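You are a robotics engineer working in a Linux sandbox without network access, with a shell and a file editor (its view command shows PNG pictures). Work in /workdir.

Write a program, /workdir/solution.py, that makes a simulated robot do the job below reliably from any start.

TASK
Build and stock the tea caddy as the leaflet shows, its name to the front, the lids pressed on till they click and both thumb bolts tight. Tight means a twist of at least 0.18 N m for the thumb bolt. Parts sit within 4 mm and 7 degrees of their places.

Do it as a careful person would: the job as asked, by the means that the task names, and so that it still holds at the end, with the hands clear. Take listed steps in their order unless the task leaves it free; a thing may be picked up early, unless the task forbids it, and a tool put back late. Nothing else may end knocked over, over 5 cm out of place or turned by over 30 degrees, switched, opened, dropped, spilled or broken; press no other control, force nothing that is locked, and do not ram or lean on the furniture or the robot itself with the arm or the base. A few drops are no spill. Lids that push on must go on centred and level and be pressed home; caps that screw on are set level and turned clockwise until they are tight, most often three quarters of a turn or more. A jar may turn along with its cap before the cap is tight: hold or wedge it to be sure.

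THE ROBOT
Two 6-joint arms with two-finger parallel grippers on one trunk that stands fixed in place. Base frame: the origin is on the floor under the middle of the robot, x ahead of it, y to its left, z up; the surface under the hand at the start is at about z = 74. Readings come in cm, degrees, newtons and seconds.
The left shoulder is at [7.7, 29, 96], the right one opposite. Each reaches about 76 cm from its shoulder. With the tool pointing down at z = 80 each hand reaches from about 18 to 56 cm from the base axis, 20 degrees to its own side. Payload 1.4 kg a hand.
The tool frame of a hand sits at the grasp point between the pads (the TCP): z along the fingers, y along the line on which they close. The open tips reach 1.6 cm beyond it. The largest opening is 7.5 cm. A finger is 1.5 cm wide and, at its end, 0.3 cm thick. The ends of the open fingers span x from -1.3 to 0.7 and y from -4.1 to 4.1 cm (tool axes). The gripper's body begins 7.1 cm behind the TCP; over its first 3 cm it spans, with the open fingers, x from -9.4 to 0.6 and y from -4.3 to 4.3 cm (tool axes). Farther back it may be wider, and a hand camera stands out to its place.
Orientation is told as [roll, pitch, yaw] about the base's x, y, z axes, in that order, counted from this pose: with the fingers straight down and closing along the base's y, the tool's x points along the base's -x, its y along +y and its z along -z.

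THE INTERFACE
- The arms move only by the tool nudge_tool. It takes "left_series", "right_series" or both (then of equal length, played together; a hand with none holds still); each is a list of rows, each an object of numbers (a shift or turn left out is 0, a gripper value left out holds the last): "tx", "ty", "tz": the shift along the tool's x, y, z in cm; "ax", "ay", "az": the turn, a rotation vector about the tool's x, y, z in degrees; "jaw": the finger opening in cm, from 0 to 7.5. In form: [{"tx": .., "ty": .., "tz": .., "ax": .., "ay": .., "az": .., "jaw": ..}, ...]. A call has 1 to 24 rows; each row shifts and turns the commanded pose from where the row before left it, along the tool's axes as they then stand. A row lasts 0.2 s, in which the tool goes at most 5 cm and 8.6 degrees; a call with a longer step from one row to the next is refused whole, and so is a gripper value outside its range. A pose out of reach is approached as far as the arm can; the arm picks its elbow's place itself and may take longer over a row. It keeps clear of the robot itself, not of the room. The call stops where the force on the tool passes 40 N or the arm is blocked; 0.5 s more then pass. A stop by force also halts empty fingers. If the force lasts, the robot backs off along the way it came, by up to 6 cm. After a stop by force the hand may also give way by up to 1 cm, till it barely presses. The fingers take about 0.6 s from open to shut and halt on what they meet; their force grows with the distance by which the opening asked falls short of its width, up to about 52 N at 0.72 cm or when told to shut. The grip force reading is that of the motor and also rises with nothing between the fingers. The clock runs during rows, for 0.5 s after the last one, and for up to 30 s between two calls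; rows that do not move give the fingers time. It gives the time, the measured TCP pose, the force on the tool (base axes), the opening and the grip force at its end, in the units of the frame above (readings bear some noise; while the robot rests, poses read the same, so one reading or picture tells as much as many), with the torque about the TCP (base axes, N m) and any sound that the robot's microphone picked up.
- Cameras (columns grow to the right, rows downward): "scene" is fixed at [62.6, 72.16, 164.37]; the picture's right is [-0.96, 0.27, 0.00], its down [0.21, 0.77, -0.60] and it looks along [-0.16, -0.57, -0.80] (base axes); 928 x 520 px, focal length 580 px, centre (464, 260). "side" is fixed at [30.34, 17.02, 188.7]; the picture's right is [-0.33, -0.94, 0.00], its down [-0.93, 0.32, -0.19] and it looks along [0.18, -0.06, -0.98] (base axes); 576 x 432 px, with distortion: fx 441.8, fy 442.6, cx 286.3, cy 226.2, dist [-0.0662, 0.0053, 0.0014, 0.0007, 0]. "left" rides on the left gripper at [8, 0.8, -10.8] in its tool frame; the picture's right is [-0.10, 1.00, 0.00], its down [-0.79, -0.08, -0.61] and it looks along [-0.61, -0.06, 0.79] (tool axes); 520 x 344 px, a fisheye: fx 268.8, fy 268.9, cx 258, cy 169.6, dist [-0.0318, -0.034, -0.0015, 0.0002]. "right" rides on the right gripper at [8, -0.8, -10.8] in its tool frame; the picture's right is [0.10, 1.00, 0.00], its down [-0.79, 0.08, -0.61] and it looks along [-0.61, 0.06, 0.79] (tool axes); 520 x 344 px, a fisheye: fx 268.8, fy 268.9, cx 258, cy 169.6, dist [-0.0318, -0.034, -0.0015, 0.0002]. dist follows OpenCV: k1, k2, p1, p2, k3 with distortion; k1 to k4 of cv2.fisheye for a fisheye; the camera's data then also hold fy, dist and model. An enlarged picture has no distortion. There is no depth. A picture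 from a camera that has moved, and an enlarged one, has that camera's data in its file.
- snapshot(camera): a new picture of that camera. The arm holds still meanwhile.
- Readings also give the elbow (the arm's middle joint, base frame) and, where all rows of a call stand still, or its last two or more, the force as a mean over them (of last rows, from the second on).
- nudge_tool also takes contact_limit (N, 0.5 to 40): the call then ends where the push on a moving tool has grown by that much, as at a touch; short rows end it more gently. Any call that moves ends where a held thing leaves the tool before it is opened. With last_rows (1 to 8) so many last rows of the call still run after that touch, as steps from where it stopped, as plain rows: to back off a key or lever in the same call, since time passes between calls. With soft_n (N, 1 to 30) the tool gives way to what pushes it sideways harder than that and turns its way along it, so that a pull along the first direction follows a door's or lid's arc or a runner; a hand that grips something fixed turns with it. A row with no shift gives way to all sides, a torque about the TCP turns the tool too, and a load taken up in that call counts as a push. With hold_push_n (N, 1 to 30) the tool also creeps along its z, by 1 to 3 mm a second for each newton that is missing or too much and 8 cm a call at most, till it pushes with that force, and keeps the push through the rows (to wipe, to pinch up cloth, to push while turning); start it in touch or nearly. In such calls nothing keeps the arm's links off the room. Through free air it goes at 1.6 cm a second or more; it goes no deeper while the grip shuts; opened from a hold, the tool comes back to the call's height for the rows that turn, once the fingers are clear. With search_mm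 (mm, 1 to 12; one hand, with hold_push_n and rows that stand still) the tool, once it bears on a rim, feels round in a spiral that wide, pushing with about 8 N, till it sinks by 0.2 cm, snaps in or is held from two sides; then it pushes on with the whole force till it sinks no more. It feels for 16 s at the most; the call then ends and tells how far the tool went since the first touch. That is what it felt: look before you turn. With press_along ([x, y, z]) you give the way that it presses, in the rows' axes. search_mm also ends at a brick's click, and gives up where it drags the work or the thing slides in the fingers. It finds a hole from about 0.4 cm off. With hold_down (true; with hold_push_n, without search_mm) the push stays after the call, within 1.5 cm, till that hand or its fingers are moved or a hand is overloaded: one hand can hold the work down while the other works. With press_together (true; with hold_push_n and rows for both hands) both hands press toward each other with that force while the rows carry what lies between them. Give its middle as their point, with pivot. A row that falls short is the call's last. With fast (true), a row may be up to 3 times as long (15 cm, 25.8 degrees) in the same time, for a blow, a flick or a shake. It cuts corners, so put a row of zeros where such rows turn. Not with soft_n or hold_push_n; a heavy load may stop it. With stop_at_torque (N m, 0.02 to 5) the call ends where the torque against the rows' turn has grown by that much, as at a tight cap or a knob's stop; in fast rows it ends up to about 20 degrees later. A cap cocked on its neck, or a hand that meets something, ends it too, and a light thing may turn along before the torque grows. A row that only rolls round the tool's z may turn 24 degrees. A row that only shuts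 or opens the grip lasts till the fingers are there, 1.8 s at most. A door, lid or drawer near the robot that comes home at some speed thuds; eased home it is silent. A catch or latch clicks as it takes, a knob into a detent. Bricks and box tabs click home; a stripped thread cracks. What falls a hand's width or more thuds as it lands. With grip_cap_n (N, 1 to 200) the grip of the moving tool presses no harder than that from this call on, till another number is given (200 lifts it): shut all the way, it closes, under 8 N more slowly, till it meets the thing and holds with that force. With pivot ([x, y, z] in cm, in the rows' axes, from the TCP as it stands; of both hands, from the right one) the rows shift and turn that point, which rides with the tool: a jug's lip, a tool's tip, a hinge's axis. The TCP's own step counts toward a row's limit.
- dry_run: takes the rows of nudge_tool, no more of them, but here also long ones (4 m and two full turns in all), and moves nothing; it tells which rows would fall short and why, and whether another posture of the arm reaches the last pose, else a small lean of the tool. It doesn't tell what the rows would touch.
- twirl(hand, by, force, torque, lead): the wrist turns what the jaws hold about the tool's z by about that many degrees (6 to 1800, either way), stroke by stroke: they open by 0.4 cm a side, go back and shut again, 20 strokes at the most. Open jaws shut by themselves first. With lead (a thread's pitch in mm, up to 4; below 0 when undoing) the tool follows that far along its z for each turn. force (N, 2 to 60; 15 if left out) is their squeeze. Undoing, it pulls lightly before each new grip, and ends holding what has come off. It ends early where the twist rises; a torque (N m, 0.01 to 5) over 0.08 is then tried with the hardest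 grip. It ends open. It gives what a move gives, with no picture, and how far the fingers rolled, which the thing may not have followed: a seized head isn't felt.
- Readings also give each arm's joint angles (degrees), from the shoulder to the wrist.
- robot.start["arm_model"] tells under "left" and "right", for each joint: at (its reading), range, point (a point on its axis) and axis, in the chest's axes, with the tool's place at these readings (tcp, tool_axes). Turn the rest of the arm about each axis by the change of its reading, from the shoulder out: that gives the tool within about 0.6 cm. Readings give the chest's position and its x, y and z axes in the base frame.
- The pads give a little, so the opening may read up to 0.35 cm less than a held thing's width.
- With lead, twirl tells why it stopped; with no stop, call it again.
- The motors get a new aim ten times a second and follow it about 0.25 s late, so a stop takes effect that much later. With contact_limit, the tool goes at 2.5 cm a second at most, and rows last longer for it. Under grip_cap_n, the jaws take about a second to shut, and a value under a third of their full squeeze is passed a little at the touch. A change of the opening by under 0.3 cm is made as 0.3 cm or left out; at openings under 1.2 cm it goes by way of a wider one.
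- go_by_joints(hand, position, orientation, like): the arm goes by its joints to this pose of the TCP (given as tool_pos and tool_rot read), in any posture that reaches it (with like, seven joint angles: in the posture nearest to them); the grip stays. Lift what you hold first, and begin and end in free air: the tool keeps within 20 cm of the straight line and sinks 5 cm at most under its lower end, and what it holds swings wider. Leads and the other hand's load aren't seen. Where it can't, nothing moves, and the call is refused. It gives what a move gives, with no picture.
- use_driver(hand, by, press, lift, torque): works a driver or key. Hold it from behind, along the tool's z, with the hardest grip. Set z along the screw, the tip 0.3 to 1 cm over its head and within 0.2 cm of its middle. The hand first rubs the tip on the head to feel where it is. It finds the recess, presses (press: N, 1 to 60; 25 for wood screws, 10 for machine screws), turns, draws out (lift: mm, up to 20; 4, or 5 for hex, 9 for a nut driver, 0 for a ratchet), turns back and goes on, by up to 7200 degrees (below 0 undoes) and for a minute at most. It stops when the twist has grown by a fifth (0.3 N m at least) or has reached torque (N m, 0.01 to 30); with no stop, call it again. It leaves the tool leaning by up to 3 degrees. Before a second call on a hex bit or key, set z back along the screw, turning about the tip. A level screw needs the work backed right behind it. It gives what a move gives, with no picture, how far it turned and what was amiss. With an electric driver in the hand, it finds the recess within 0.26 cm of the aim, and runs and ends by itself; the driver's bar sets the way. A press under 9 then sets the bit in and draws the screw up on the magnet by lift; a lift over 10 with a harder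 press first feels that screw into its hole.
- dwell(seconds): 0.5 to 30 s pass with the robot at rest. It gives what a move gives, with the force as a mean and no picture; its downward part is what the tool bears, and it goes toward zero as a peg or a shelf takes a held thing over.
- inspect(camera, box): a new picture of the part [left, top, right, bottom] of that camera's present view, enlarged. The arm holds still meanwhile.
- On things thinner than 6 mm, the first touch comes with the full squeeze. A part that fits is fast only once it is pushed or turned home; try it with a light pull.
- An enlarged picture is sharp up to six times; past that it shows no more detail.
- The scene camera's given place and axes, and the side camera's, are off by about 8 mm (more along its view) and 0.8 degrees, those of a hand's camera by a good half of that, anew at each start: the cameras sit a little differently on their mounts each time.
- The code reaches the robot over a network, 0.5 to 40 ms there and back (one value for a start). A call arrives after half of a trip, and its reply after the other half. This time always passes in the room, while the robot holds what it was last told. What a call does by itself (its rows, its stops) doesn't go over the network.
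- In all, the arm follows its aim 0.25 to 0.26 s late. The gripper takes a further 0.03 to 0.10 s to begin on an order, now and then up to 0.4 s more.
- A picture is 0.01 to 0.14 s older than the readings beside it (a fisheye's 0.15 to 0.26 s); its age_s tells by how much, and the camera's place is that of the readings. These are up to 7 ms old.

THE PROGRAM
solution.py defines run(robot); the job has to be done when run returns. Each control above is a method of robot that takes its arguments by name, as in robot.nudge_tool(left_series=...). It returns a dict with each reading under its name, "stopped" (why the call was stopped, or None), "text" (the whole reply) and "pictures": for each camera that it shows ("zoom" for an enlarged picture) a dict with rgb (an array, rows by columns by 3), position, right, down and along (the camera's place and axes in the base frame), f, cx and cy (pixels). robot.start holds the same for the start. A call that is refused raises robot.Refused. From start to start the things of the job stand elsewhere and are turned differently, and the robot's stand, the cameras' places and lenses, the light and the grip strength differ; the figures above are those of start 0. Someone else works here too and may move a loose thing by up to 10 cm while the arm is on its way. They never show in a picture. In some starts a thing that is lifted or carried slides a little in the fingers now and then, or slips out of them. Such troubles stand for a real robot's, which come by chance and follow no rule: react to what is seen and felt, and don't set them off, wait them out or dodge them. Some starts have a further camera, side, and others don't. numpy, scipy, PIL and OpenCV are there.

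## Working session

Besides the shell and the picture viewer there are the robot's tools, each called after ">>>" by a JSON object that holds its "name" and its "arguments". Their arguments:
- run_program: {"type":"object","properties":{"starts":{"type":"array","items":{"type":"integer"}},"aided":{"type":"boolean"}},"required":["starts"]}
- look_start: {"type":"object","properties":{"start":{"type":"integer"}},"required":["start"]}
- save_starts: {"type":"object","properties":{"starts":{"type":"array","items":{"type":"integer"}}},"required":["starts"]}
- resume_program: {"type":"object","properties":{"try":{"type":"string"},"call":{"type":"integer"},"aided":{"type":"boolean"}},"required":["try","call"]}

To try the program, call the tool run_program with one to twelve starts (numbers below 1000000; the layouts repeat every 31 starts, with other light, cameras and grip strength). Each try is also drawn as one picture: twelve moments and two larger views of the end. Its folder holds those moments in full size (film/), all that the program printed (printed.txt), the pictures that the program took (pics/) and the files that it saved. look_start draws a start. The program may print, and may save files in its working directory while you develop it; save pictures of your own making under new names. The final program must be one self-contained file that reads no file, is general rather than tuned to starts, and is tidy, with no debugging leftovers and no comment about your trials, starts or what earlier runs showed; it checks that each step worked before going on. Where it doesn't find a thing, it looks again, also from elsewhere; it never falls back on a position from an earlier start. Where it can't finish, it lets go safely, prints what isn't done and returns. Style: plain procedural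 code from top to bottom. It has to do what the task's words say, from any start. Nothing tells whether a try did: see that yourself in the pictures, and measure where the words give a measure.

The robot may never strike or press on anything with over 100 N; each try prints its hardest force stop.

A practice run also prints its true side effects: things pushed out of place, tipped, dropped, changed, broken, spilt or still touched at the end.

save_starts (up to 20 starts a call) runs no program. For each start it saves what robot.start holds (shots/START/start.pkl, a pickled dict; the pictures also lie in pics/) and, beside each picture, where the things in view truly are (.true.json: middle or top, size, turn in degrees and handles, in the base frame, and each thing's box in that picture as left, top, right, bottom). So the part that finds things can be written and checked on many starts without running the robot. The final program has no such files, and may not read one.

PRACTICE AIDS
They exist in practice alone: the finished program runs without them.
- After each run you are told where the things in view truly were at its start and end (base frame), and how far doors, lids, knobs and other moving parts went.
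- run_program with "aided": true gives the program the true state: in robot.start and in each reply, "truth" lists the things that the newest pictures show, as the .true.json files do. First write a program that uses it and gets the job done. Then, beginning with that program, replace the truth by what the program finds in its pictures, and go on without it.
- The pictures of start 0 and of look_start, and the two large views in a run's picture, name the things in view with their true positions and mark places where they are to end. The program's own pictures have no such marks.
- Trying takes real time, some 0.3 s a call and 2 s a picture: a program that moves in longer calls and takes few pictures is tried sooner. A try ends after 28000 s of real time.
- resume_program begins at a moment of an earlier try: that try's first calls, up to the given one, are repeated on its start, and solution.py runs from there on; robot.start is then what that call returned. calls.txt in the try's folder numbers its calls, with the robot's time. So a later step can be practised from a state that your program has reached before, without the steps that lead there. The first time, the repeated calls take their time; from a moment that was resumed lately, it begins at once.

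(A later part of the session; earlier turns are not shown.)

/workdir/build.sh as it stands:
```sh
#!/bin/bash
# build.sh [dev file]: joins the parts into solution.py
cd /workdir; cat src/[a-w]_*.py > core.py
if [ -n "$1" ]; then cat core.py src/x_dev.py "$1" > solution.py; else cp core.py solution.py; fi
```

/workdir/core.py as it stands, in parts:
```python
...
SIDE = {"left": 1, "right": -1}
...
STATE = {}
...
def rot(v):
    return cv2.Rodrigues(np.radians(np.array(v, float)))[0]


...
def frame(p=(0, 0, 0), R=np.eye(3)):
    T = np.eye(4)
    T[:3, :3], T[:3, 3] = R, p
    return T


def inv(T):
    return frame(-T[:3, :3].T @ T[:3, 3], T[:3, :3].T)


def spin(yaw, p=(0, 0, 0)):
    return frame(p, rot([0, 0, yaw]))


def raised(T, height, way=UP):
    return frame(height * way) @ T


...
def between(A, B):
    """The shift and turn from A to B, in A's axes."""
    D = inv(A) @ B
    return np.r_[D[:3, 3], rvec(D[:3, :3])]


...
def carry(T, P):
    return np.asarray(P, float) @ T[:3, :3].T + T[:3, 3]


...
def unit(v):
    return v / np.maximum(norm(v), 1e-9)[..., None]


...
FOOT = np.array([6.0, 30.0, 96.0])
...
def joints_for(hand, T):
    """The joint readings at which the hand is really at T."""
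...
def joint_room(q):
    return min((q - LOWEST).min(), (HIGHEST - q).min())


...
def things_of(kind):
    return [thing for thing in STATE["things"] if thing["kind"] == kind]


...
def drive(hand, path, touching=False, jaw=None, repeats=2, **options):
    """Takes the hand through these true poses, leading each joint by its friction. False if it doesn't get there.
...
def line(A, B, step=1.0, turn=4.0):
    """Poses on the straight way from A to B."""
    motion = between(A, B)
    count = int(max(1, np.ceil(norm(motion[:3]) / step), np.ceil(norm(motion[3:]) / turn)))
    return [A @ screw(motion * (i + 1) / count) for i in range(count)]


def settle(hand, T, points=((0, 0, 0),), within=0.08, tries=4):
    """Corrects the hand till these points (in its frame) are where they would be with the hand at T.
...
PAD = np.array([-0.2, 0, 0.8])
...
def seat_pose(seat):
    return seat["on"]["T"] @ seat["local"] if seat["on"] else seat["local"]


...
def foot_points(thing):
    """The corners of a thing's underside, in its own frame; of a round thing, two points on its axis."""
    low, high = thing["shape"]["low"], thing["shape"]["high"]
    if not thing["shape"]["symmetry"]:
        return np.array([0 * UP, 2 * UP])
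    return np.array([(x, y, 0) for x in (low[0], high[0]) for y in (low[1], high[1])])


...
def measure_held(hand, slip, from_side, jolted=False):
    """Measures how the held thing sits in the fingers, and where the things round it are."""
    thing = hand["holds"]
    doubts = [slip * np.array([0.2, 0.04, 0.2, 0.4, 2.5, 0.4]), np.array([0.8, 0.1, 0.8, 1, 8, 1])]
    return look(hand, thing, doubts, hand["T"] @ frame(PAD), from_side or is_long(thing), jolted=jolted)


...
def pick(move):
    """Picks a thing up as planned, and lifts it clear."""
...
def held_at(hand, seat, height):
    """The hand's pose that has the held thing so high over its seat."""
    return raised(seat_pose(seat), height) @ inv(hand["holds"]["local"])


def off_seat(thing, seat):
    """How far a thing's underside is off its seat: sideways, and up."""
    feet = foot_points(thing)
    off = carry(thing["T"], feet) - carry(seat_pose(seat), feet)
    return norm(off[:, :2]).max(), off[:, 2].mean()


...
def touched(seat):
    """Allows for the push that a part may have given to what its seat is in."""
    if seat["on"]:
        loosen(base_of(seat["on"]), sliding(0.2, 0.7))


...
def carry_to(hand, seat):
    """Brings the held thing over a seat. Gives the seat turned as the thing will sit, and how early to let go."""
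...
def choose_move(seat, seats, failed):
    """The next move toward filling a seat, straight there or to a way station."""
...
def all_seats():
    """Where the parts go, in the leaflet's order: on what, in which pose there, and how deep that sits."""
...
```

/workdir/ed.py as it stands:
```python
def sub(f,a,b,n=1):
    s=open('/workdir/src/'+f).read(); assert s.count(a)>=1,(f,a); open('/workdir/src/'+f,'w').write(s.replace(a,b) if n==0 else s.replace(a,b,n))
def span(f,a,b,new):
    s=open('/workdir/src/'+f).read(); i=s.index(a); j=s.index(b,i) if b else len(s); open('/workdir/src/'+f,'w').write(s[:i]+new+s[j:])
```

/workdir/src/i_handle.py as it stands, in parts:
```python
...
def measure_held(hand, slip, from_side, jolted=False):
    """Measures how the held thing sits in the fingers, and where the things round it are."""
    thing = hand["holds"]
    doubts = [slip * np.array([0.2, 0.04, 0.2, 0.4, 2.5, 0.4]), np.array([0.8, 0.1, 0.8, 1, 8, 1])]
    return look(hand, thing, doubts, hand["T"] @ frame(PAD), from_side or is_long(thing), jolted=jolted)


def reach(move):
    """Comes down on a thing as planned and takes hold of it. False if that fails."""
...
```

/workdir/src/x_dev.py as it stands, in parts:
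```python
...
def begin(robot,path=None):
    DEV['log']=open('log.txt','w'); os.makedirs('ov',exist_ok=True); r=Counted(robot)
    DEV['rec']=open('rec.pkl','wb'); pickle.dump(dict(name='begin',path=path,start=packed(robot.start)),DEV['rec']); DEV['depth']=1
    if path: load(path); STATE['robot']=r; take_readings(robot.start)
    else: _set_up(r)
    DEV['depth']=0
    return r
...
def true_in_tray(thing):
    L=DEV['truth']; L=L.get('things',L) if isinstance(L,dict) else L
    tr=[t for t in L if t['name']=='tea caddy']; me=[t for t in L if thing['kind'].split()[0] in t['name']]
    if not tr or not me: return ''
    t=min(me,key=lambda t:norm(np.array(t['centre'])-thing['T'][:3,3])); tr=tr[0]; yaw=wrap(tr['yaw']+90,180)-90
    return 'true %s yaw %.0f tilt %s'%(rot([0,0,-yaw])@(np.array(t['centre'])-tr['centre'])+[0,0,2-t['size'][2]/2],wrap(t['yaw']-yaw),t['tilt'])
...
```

```bash
cd /workdir && cat > e8.py <<'EOF'
def helix(hand, seat, top, bottom, r, yaw, turns, n):
    out=[]
    for t in np.linspace(0,1,n+1)[1:]:
        a=2*np.pi*turns*t; k=min(1,6*t,6*(1-t))
        out.append(seat_pose(seat)@spin(k*yaw*np.sin(1.5*a),(k*r*np.cos(a),k*r*np.sin(a),top+t*(bottom-top)))@inv(hand['holds']['local']))
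    return out
def slide(hand, seat, top, bottom, r, yaw, turns, n, x0, x1, tip):
    out=[]; s=np.sign(inv(hand['holds']['local'])[0,3]+0*1e-9)
    s=np.sign(carry(inv(hand['holds']['local']),PAD)[0])
    for t in np.linspace(0,1,n+1):
        a=2*np.pi*turns*t; k=min(1,6*(1-t))
        out.append(seat_pose(seat)@spin(k*yaw*np.sin(1.5*a),(s*(x0+(x1-x0)*min(1,1.3*t)),k*r*np.sin(a),top+t*(bottom-top)))@frame(R=rot([0,s*tip*max(0,1-1.2*t),0]))@inv(hand['holds']['local']))
    return out
def trials(seat,seats,modes):
    move=choose_move(seat,seats,[]); assert move['seat'] is seat and pick(move)
    hand,thing=move['hand'],move['thing']; seat,early=carry_to(hand,seat); sunk=seat['sunk']; feet=foot_points(thing); rng=np.random.default_rng(int(time.time()))
    for mode in modes:
        if joint_room(joints_for(hand,held_at(hand,seat,sunk+.4)))<3.5: print('out of reach'); break
        for _ in range(2):
            free=settle(hand, held_at(hand, seat, sunk + 0.4), carry(thing["local"], feet), 0.07, 5)
            measure_held(hand,.3,True)
            if off_seat(thing,seat)[0]<.12: break
        s2=dict(seat,local=seat['local']@spin(rng.normal()*.2,(*rng.normal(size=2)*.04,0))); L=thing['local']; B=things_of('tray')[0]['T']
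        e0=between(seat_pose(s2),thing['T'])
        if mode=='plain': path=line(held_at(hand, s2, sunk + 0.4), held_at(hand, s2, sunk-.9), 0.35)
        if mode=='helix': path=[held_at(hand, s2, sunk + 0.2)]+helix(hand,s2,sunk+.05,sunk-.9,.22,.6,4,44)
        if mode=='near': path=slide(hand,s2,sunk+.2,sunk-.9,.2,.6,4,44,-.2,.15,1.5)
        if mode=='far': path=slide(hand,s2,sunk+.2,sunk-.9,.2,.6,4,44,.2,-.15,-1.5)
        drive(hand,path,True); h0=off_seat(thing,seat)[1]; F=STATE['reply'][hand['side']+'_ft_force']
        touched(seat); measure_held(hand,1,True,True)
        ends=carry(inv(seat_pose(seat))@thing['T'],[(-6,0,0),(6,0,0)])[:,2]-sunk
        s=np.sign(carry(inv(thing['local']),PAD)[0])
        print(mode,'e0',e0[[0,1,5]],'h0 %.2f'%(h0-sunk),'far/near',ends[::int(s)],'rot %.1f'%between(L,thing['local'])[4],'F',F,'tray',between(B,things_of('tray')[0]['T'])[[0,1,5]],'elbow %.0f'%hand['on']['q'][2],true_in_tray(thing),flush=True)
        drive(hand,line(hand['T'],raised(hand['T'],1.6))); touched(seat)
    return hand
def run(robot):
    begin(robot,PATH); seats=all_seats()
    trials(seats[SEAT],seats,['helix','near','far']*4)
PATH,SEAT='/workdir/runs/031_start3/state_0.pkl',1
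EOF
./build.sh e8.py; grep MARK runs/031_start{3,0,1}/log.txt | grep "MARK [012] \|MARK 12 "
```

```text
runs/031_start3/log.txt:100/167 MARK 0 real 344
runs/031_start3/log.txt:150/225 MARK 1 real 500
runs/031_start3/log.txt:182/265 MARK 2 real 589
runs/031_start3/log.txt:570/780 MARK 12 real 1612
runs/031_start0/log.txt:54/86 MARK 0 real 184
runs/031_start0/log.txt:134/201 MARK 1 real 452
runs/031_start0/log.txt:173/252 MARK 2 real 574
runs/031_start1/log.txt:61/92 MARK 0 real 201
runs/031_start1/log.txt:104/148 MARK 1 real 333
runs/031_start1/log.txt:134/187 MARK 2 real 428
runs/031_start1/log.txt:471/649 MARK 12 real 1376
```

>>> {"name": "resume_program", "arguments": {"try": "031_start3", "call": 100, "aided": true}}

```text
start 3: the program ran to its end; ended at 495 s after 230 calls; force stops 0; side effects: caddy short is still touched; picture: runs/032_start3/film.png
truly, at the start (base frame, cm): tea caddy middle [49.5, -0.4, 76.0], turned 84.0 degrees; long divider middle [36.0, 0.3, 75.8], turned -89.0 degrees; short divider middle [53.6, -21.6, 75.8], turned -85.0 degrees; short divider middle [53.9, -25.8, 75.8], turned -85.0 degrees; short divider middle [54.3, -30.0, 75.8], turned -85.0 degrees; sugar carton middle [28.1, -25.5, 76.3], turned -110.0 degrees; coffee carton middle [41.6, -28.7, 76.3], turned 94.0 degrees; creamer carton middle [52.9, -52.2, 76.3], turned -55.0 degrees; cocoa carton middle [33.5, -46.6, 76.3], turned -161.0 degrees; black tea tin middle [47.7, 23.6, 77.7], turned 14.0 degrees; green tea tin middle [61.9, 37.6, 77.7], turned -10.0 degrees; camomile tin middle [46.0, 37.9, 77.7], turned -90.0 degrees; spoon beaker middle [28.5, 36.3, 77.7], turned -89.0 degrees; handle post middle [52.1, -36.8, 79.2], turned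 -98.0 degrees; handle post middle [51.3, -42.3, 79.2], turned -98.0 degrees; handle bar middle [26.4, -2.5, 75.0], turned -89.0 degrees
truly, at the end (base frame, cm): tea caddy middle [49.8, -0.5, 76.0], turned -96.0 degrees; long divider middle [49.7, -0.5, 76.6], turned -96.0 degrees; short divider middle [50.3, 5.2, 79.4], turned -97.0 degrees; short divider middle [53.9, -25.8, 75.8], turned -85.0 degrees; short divider middle [54.3, -30.0, 75.8], turned -85.0 degrees; sugar carton middle [28.1, -25.5, 76.3], turned -110.0 degrees; coffee carton middle [41.6, -28.7, 76.3], turned 94.0 degrees; creamer carton middle [52.9, -52.2, 76.3], turned -55.0 degrees; cocoa carton middle [33.5, -46.6, 76.3], turned -161.0 degrees; black tea tin middle [47.7, 23.6, 77.7], turned 14.0 degrees; green tea tin middle [61.9, 37.6, 77.7], turned -10.0 degrees; camomile tin middle [46.0, 37.9, 77.7], turned -90.0 degrees; spoon beaker middle [28.5, 36.3, 77.7], turned -89.0 degrees; handle post middle [52.1, -36.8, 79.2], turned -98.0 degrees; handle post middle [51.3, -42.3, 79.2], turned -98.0 degrees; handle bar middle [26.4, -2.5, 75.0], turned -89.0 degrees
helix e0 [ 0.11 -0.02 -0.12] h0 -1.32 far/near [-1.36 -1.44] rot 0.1 F [1.2, 0.9, 0.3] tray [0.   0.   0.15] elbow 56 true [-5.82 -0.11  2.5 ] yaw -1 tilt 1
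near e0 [ 0.11 -0.04  0.04] h0 -0.81 far/near [-0.79 -0.87] rot 0.1 F [0.7, -0.2, -0.1] tray [-0.04 -0.05 -0.  ] elbow 56 true [-5.82 -0.11  3.1 ] yaw -1 tilt 1
far e0 [-0.09 -0.08  0.06] h0 0.18 far/near [0.19 0.1 ] rot -0.0 F [1.8, 1.5, 1.8] tray [0.01 0.02 0.04] elbow 54 true [-6.35  0.14  4.1 ] yaw 0 tilt 2
helix e0 [-0.01 -0.13  0.13] h0 -0.83 far/near [-0.9  -0.94] rot -0.2 F [1.1, 1.0, 0.2] tray [-0.01 -0.03  0.04] elbow 56 true [-5.83 -0.01  3.  ] yaw -1 tilt 2
near e0 [ 0.14 -0.07  0.29] h0 -0.52 far/near [-0.51 -0.67] rot 0.4 F [1.3, 0.6, 0.2] tray [-0.02 -0.01  0.13] elbow 57 true [-5.82 -0.11  3.3 ] yaw -1 tilt 2
far e0 [-0.   -0.12  0.08] h0 -0.95 far/near [-1.07 -1.19] rot 0.8 F [0.1, -0.2, -0.4] tray [-0.07  0.07 -0.04] elbow 57 true [-5.83 -0.01  2.8 ] yaw -1 tilt 2
helix e0 [-0.07  0.15  0.04] h0 0.19 far/near [ 0.33 -0.  ] rot 0.0 F [2.1, 2.5, 1.5] tray [-0.05  0.03 -0.08] elbow 56 true [-6.29  0.55  4.  ] yaw -1 tilt 4
near e0 [0.08 0.16 0.15] h0 -0.56 far/near [-0.59 -0.69] rot 0.4 F [1.9, 1.2, -0.1] tray [-0.04 -0.05  0.04] elbow 60 true [-5.72 -0.1   3.3 ] yaw -1 tilt 4
far e0 [0.21 0.04 0.56] h0 0.11 far/near [0.26 0.09] rot -0.2 F [1.5, 2.0, 1.6] tray [-0.05  0.06 -0.06] elbow 59 true [-6.38  0.44  4.  ] yaw -1 tilt 5
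helix e0 [-0.09  0.13 -0.06] h0 0.24 far/near [0.34 0.17] rot 0.0 F [2.8, 1.3, 1.7] tray [ 0.01 -0.03  0.06] elbow 60 true [-6.46  0.23  4.1 ] yaw -1 tilt 6
near e0 [-0.07 -0.    0.03] h0 -0.06 far/near [ 0.12 -0.05] rot -0.0 F [0.1, 0.3, 5.3] tray [-0.04 -0.04 -0.04] elbow 61 true [-5.85  0.19  3.8 ] yaw -1 tilt 4
far e0 [0.01 0.09 0.1 ] h0 -0.93 far/near [-1.02 -1.02] rot 0.4 F [0.9, 1.2, -0.2] tray [-0.01  0.   -0.06] elbow 60 true [-5.73  0.    2.9 ] yaw -1 tilt 4
```

```bash
cd /workdir && grep "look#" runs/032_start3/log.txt | cut -c1-210 | head -44
```

```text
102/173 look#1 short divider 0.98  ri0.98/204 d [ 0.  0.  0.  0. -0.  0.] at [ 20.63   6.18   0.4    0.     0.   -78.63] true [20.59  5.98  0.4 ] yaw 11 tilt 0
104/176 look#2 short divider 0.85  ri0.90/242 d [ 0.  0.  0. -0. -0.  0.] at [ 20.63   6.23   0.4    0.     0.   -78.52] true [20.59  5.98  0.4 ] yaw 11 tilt 0
112/183 look#3 short divider 0.82  ri0.51/12 sc0.88/151 le0.77/93 d [ 0.07  0.05 -0.    1.3  -0.31  0.07] at [ 20.64   6.33   2.59   1.11   0.31 -78.65] true [20.58  6.08  2.6 ] yaw 11 tilt 1
116/190 look#4 short divider 0.81  ri0.73/16 le0.78/147 sc0.83/212 d [-0.04 -0.03  0.07  0.06 -0.54  0.27] at [ -5.64   0.09   6.43  -0.07  -0.15 -89.69] true [-5.73  0.    6.3 ] yaw 0 tilt 1
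117/190 look#5 tray 0.84  ri0.84/416 d [ 0.06 -0.01  0.    0.   -0.    0.09] at [0. 0. 0. 0. 0. 0.] 
124/197 look#6 short divider 0.60 x2 ri0.81/15 le0.68/143 sc0.53/191 d [ 0.02 -0.01  0.02  0.12  0.01  0.07] at [ -5.73  -0.07   4.39   0.21  -0.13 -89.86] true [-5.82 -0.11  4.3 ] yaw -1 tilt 1
129/211 look#7 short divider 0.55 x2 ri0.76/9 le0.68/120 sc0.45/165 d [ 0.08  0.01 -0.03 -0.29  0.1  -0.02] at [ -5.75  -0.06   2.6    0.2    0.37 -89.93] true [-5.82 -0.11  2.5 ] yaw -1 tilt 1
138/219 look#8 short divider 0.57 x2 ri0.84/15 le0.58/144 sc0.54/193 d [-0.05 -0.01  0.02  0.2   0.14  0.1 ] at [ -5.9   -0.06   4.33   0.18   0.19 -89.62] true [-6.02 -0.13  4.2 ] yaw 0 tilt 1
143/224 look#9 short divider 0.56 x2 ri0.78/15 le0.65/144 sc0.48/192 d [-0.01 -0.    0.01  0.17  0.07  0.  ] at [ -5.89  -0.13   4.32   0.12   0.02 -89.92] true [-5.92 -0.12  4.2 ] yaw -1 tilt 1
148/237 look#10 short divider 0.87  ri0.87/11 le0.88/90 sc0.86/121 d [ 0.04  0.   -0.01 -0.22  0.09  0.09] at [ -5.75  -0.04   3.17   0.02   0.38 -89.94] true [-5.82 -0.11  3.1 ] yaw -1 tilt 1
157/245 look#11 short divider 0.60 x2 ri0.71/16 le0.63/141 sc0.57/198 d [-0.08 -0.01 -0.02  0.02 -0.08 -0.  ] at [ -5.87   0.     4.57  -0.18  -0.06 -89.8 ] true [-6.03 -0.03  4.5 ] yaw -1 tilt 2
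162/258 look#12 short divider 0.56 x2 ri0.83/14 le0.62/143 sc0.50/198 d [ 0.03 -0.01  0.01  0.08 -0.04 -0.09] at [ -6.23   0.15   4.15  -0.53   0.44 -89.68] true [-6.35  0.14  4.1 ] yaw 0 tilt 2
171/267 look#13 short divider 0.65  ri0.81/15 le0.66/144 sc0.64/195 d [-0.02  0.01  0.03  0.29  0.02 -0.01] at [ -5.89  -0.03   4.48   0.29   0.16 -89.84] true [-6.02 -0.13  4.4 ] yaw -1 tilt 2
176/280 look#14 short divider 0.78  ri0.66/11 le0.89/90 sc0.70/121 d [ 0.06  0.02 -0.02 -0.29 -0.17 -0.09] at [ -5.71   0.     3.08  -0.07   0.17 -90.  ] true [-5.83 -0.01  3.  ] yaw -1 tilt 2
185/288 look#15 short divider 0.60 x2 ri0.82/16 le0.64/144 sc0.55/197 d [-0.03 -0.01  0.02  0.13  0.12  0.09] at [ -5.94  -0.     4.42   0.05   0.36 -89.7 ] true [-6.03 -0.03  4.3 ] yaw -1 tilt 2
189/292 look#16 short divider 0.72  ri0.69/15 le0.72/144 sc0.72/191 d [-0.01  0.01  0.02  0.42 -0.19  0.05] at [ -5.87  -0.1    4.42   0.56  -0.   -89.74] true [-6.02 -0.13  4.3 ] yaw -1 tilt 1
194/305 look#17 short divider 0.77  ri0.78/7 le0.87/96 sc0.69/130 d [ 0.04 -0.   -0.05 -0.29  0.43 -0.04] at [ -5.71  -0.04   3.41  -0.01   0.75 -90.08] true [-5.82 -0.11  3.3 ] yaw -1 tilt 2
203/313 look#18 short divider 0.63 x2 ri0.67/16 le0.62/142 sc0.63/193 d [-0.03 -0.01  0.02  0.05 -0.17  0.05] at [ -5.88  -0.16   4.49   0.07  -0.34 -89.71] true [-6.01 -0.23  4.4 ] yaw -1 tilt 2
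211/321 look#19 short divider 0.63 x2 ri0.62/16 le0.71/145 sc0.46/196 d [ 0.04  0.02 -0.03  0.55 -0.62  0.01] at [ -5.94  -0.01   4.32   0.21  -0.38 -90.02] true [-5.92 -0.12  4.  ] yaw -1 tilt 2
216/334 look#20 short divider 0.75  ri0.74/11 le0.89/89 sc0.65/123 d [-0.12  0.01  0.   -0.25  0.84 -0.13] at [ -5.71   0.04   2.87   0.21   0.56 -89.98] true [-5.83 -0.01  2.8 ] yaw -1 tilt 2
225/343 look#21 short divider 0.66  ri0.66/15 le0.64/144 sc0.68/202 d [ 0.04 -0.01  0.02 -0.2  -0.3   0.03] at [ -5.98   0.06   4.66  -0.46  -0.21 -89.81] true [-6.03 -0.03  4.6 ] yaw -1 tilt 2
232/349 look#22 short divider 0.70  ri0.74/15 le0.70/141 sc0.69/199 d [ 0.02  0.    0.03  0.28 -0.2   0.06] at [ -5.66   0.09   4.39   0.31   0.02 -90.02] true [-5.73  0.    4.3 ] yaw -1 tilt 2
237/362 look#23 short divider 0.69  ri0.48/16 le0.70/144 sc0.71/210 d [-0.07  0.03  0.01  0.93  0.02 -0.05] at [ -6.16   0.65   4.17   0.14   1.6  -90.5 ] true [-6.29  0.55  4.  ] yaw -1 tilt 4
246/370 look#24 short divider 0.67 x2 ri0.43/14 le0.69/144 sc0.67/195 d [ 0.05  0.01  0.02  0.4   0.15 -0.  ] at [ -6.02  -0.13   4.43   0.25   0.22 -89.83] true [-6.12 -0.14  4.3 ] yaw -1 tilt 3
254/378 look#25 short divider 0.67 x2 ri0.34/14 le0.67/143 sc0.69/194 d [ 0.01  0.01 -0.01  0.23  0.09 -0.03] at [ -5.63  -0.1    4.04   0.4   -0.14 -89.96] true [-5.72 -0.1   3.9 ] yaw -1 tilt 3
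259/391 look#26 short divider 0.73  ri0.71/7 le0.85/95 sc0.64/131 d [ 0.03  0.02 -0.05 -0.08  0.39 -0.01] at [ -5.65  -0.04   3.36   0.14   0.5  -90.07] true [-5.72 -0.1   3.3 ] yaw -1 tilt 4
268/399 look#27 short divider 0.66 x2 ri0.37/15 le0.67/145 sc0.66/194 d [-0.01  0.02  0.03  0.43 -0.26  0.03] at [ -5.76  -0.13   4.23   0.52  -0.34 -89.85] true [-5.92 -0.12  4.1 ] yaw -1 tilt 4
276/406 look#28 short divider 0.67 x2 ri0.30/14 le0.67/144 sc0.69/194 d [-0.    0.01  0.01  0.15 -0.07  0.01] at [ -5.81  -0.13   4.2    0.15  -0.12 -89.89] true [-5.92 -0.12  4.1 ] yaw -1 tilt 4
281/419 look#29 short divider 0.67 x2 ri0.19/14 le0.66/145 sc0.72/213 d [-0.12 -0.02  0.    0.1  -0.21  0.15] at [ -6.26   0.52   4.17  -0.85   0.81 -90.11] true [-6.38  0.44  4.  ] yaw -1 tilt 5
288/427 look#30 short divider 0.66 x2 ri0.30/16 le0.69/141 sc0.66/201 d [ 0.07  0.    0.01  0.12  0.26 -0.05] at [ -5.78   0.07   4.52   0.04   0.26 -90.12] true [-5.83 -0.01  4.4 ] yaw -1 tilt 4
293/440 look#31 short divider 0.66 x2 ri0.26/15 le0.66/143 sc0.69/208 d [ 0.05 -0.01  0.01  0.17  0.02 -0.02] at [ -6.43   0.22   4.26  -0.95   0.85 -90.06] true [-6.46  0.23  4.1 ] yaw -1 tilt 6
302/449 look#32 short divider 0.66 x2 ri0.31/15 le0.68/145 sc0.67/198 d [ 0.01  0.   -0.    0.02 -0.02 -0.03] at [ -5.97  -0.19   4.4    0.04   0.11 -89.68] true [-6.01 -0.23  4.2 ] yaw -1 tilt 5
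309/456 look#33 short divider 0.67 x2 ri0.33/16 le0.67/144 sc0.69/200 d [-0.01 -0.    0.   -0.03 -0.   -0.01] at [ -5.86  -0.     4.47  -0.07   0.14 -89.95] true [-5.93 -0.02  4.3 ] yaw -1 tilt 5
314/468 look#34 short divider 0.67 x2 ri0.37/15 le0.67/137 sc0.69/189 d [ 0.02 -0.01  0.02 -0.01 -0.05 -0.02] at [ -5.75   0.19   4.03   0.14   0.81 -90.11] true [-5.85  0.19  3.8 ] yaw -1 tilt 4
324/478 look#35 short divider 0.65 x2 ri0.36/15 le0.66/145 sc0.67/196 d [-0.01 -0.   -0.02  0.01 -0.05 -0.03] at [ -5.75  -0.04   4.31   0.32   0.13 -90.07] true [-5.82 -0.11  4.1 ] yaw -1 tilt 4
329/492 look#36 short divider 0.83  ri0.63/7 le0.72/89 sc0.93/125 d [ 0.01  0.02 -0.05 -0.19  0.4  -0.04] at [ -5.67  -0.02   2.98   0.42   0.02 -89.86] true [-5.73  0.    2.9 ] yaw -1 tilt 4
```

```bash
cd /workdir && cat > tmp/p.py <<'EOF'
from ed import *
sub('i_handle.py','''    thing = hand["holds"]
    doubts = [slip * np.array([0.2, 0.04, 0.2, 0.4, 2.5, 0.4]), np.array([0.8, 0.1, 0.8, 1, 8, 1])]
''','''    thing = hand["holds"]
    # Between the pads, a part with flat faces can only slide and swivel.
    rock = 0.2 if thing["shape"]["symmetry"] else 1
    doubts = [slip * np.array([0.2, 0.04 * rock, 0.2, 0.4 * rock, 2.5, 0.4 * rock]),
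              np.array([0.8, 0.1 * rock, 0.8, rock, 8, rock])]
''')
EOF
PYTHONPATH=. python3 tmp/p.py && python3 - <<'EOF'
s=open('/workdir/e8.py').read()
s=s.replace("def trials(","""def helix2(hand, seat, r, yaw, ff):
    out=[]; sunk=seat['sunk']; inward=unit((FOOT*[1,SIDE[hand['side']],1]-hand['T'][:3,3])*[1,1,0])
    for t in np.linspace(0,1,47)[1:]:
        a=2*np.pi*4*t; k=min(1,3*t,8*(1-t)); d=np.interp(t,[0,.1,.85,1],[-.2,.15,.55,.9])
        out.append(frame(ff*np.clip(d,0,.5)*inward*min(1,8*(1-t)))@seat_pose(seat)@spin(k*yaw*np.sin(1.5*a),(k*r*np.cos(a),k*r*np.sin(a),sunk-d))@inv(hand['holds']['local']))
    return out
def trials(""")
s=s.replace("        drive(hand,path,True)","        if mode=='helix2': path=helix2(hand,s2,.25,.6,.5)\n        drive(hand,path,True)")
s=s.replace("['helix','near','far']*4","['helix','helix2','plain']*5").replace("031_start3/state_0.pkl',1","031_start0/state_2.pkl',3")
open('/workdir/e8.py','w').write(s)
EOF
./build.sh e8.py
```

```text
(no output)
```

>>> {"name": "resume_program", "arguments": {"try": "031_start0", "call": 173, "aided": true}}

```text
start 0: the program ran to its end; ended at 545 s after 228 calls; force stops 0; side effects: caddy short is still touched; picture: runs/033_start0/film.png
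truly, at the start (base frame, cm): tea caddy middle [53.0, 10.3, 76.0], turned -88.0 degrees; long divider middle [39.8, 8.0, 75.8], turned -91.0 degrees; short divider middle [56.8, -12.3, 75.8], turned -90.0 degrees; short divider middle [56.8, -16.5, 75.8], turned -90.0 degrees; short divider middle [56.8, -20.7, 75.8], turned -90.0 degrees; sugar carton middle [69.9, -26.2, 76.3], turned -150.0 degrees; coffee carton middle [34.9, -21.5, 76.3], turned 115.0 degrees; creamer carton middle [80.9, -28.8, 76.3], turned -55.0 degrees; cocoa carton middle [40.7, -10.6, 76.3], turned -3.0 degrees; black tea tin middle [56.4, 34.1, 77.7], turned 81.0 degrees; green tea tin middle [69.1, 21.6, 77.7], turned 34.0 degrees; camomile tin middle [33.9, 49.9, 77.7], turned -32.0 degrees; spoon beaker middle [52.2, 46.7, 77.7], turned 128.0 degrees; handle post middle [44.8, -28.6, 79.2], turned -107.0 degrees; handle post middle [43.2, -34.0, 79.2], turned -107.0 degrees; handle bar middle [32.0, 2.3, 75.0], turned -95.0 degrees
truly, at the end (base frame, cm): tea caddy middle [53.0, 10.3, 76.0], turned -88.0 degrees; long divider middle [53.0, 10.3, 76.6], turned -88.0 degrees; short divider middle [53.0, 4.5, 80.4], turned -88.0 degrees; short divider middle [53.0, 10.4, 76.6], turned -88.0 degrees; short divider middle [52.8, 16.2, 76.6], turned -88.0 degrees; sugar carton middle [69.9, -26.2, 76.3], turned -150.0 degrees; coffee carton middle [34.9, -21.5, 76.3], turned 115.0 degrees; creamer carton middle [80.9, -28.8, 76.3], turned -55.0 degrees; cocoa carton middle [40.7, -10.6, 76.3], turned -3.0 degrees; black tea tin middle [56.4, 34.1, 77.7], turned 81.0 degrees; green tea tin middle [69.1, 21.6, 77.7], turned 34.0 degrees; camomile tin middle [33.9, 49.9, 77.7],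 turned -32.0 degrees; spoon beaker middle [52.2, 46.7, 77.7], turned 128.0 degrees; handle post middle [44.8, -28.6, 79.2], turned -107.0 degrees; handle post middle [43.2, -34.0, 79.2], turned -107.0 degrees; handle bar middle [32.0, 2.3, 75.0], turned -95.0 degrees
helix e0 [-0.08 -0.   -0.09] h0 -0.99 far/near [-1.1  -1.02] rot -0.4 F [2.0, 3.0, 0.0] tray [-0.02  0.    0.04] elbow 55 true [ 5.8 -0.   2.9] yaw 0 tilt 2
helix2 e0 [-0.03  0.03  0.02] h0 -0.76 far/near [-0.71 -0.74] rot -0.0 F [-1.6, -1.7, 0.2] tray [-0.01  0.    0.02] elbow 54 true [5.7 0.  3.2] yaw 0 tilt 2
plain e0 [ 0.06 -0.05 -0.15] h0 -0.23 far/near [-0.19 -0.28] rot 0.1 F [-0.5, -0.4, 2.2] tray [ 0.02 -0.    0.04] elbow 53 true [5.71 0.1  3.7 ] yaw 0 tilt 2
helix e0 [ 0.03 -0.08  0.13] h0 -0.80 far/near [-0.93 -0.83] rot -0.2 F [2.5, 2.1, -0.5] tray [-0.03 -0.01 -0.  ] elbow 55 true [ 5.8 -0.   3.1] yaw 0 tilt 2
helix2 e0 [-0.09  0.06  0.08] h0 -0.85 far/near [-0.86 -0.85] rot -0.3 F [-2.9, -2.8, -0.3] tray [-0.01  0.01  0.02] elbow 55 true [5.7 0.  3.1] yaw 0 tilt 2
plain e0 [ 0.24 -0.13  0.44] h0 -0.13 far/near [-0.03 -0.16] rot 0.1 F [-3.0, -1.7, 4.0] tray [-0.   -0.    0.02] elbow 54 true [5.71 0.1  3.9 ] yaw 0 tilt 2
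helix e0 [ 0.04 -0.01 -0.46] h0 -0.15 far/near [-0.04 -0.22] rot 0.2 F [0.8, 2.3, 1.6] tray [-0.03 -0.03  0.02] elbow 55 true [5.71 0.1  3.8 ] yaw 0 tilt 3
helix2 e0 [ 0.1   0.16 -0.1 ] h0 -0.77 far/near [-0.65 -0.66] rot -0.3 F [-2.3, -1.4, -0.4] tray [ 0.01 -0.02  0.03] elbow 54 true [ 5.8 -0.   3.3] yaw 0 tilt 2
plain e0 [ 0.05  0.06 -0.01] h0 -0.88 far/near [-0.86 -0.89] rot 0.2 F [-0.8, -1.8, 0.6] tray [ 0.   -0.    0.02] elbow 55 true [ 5.8 -0.1  3.1] yaw 0 tilt 2
helix e0 [ 0.02 -0.15  0.14] h0 -0.71 far/near [-0.79 -0.76] rot -0.4 F [2.2, 2.4, -1.3] tray [-0.04 -0.01  0.01] elbow 56 true [ 5.8 -0.   3.2] yaw 0 tilt 2
helix2 e0 [-0.03 -0.02 -0.32] h0 -0.85 far/near [-0.92 -0.93] rot 0.1 F [0.6, 0.2, 0.9] tray [-0.01 -0.01  0.01] elbow 55 true [ 5.8 -0.   3. ] yaw 0 tilt 2
plain e0 [ 0.   -0.07  0.1 ] h0 -0.83 far/near [-0.73 -0.69] rot -0.3 F [-1.9, -2.2, -0.2] tray [ 0.05 -0.    0.06] elbow 55 true [ 5.8 -0.   3.1] yaw 0 tilt 2
helix e0 [-0.05 -0.05 -0.26] h0 -0.84 far/near [-0.88 -0.92] rot 0.1 F [0.0, 0.4, -0.4] tray [-0.01 -0.    0.02] elbow 56 true [ 5.8 -0.1  3.1] yaw 0 tilt 2
helix2 e0 [ 0.01 -0.05  0.02] h0 -0.60 far/near [-0.57 -0.64] rot 0.1 F [0.3, -0.3, 0.0] tray [-0.02 -0.    0.01] elbow 55 true [ 5.8 -0.   3.4] yaw 0 tilt 2
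plain e0 [ 0.09 -0.2   0.05] h0 -0.24 far/near [-0.17 -0.19] rot 0.1 F [-1.0, -1.5, 1.6] tray [ 0.   -0.01  0.03] elbow 54 true [ 5.7 -0.1  3.8] yaw 0 tilt 2
```

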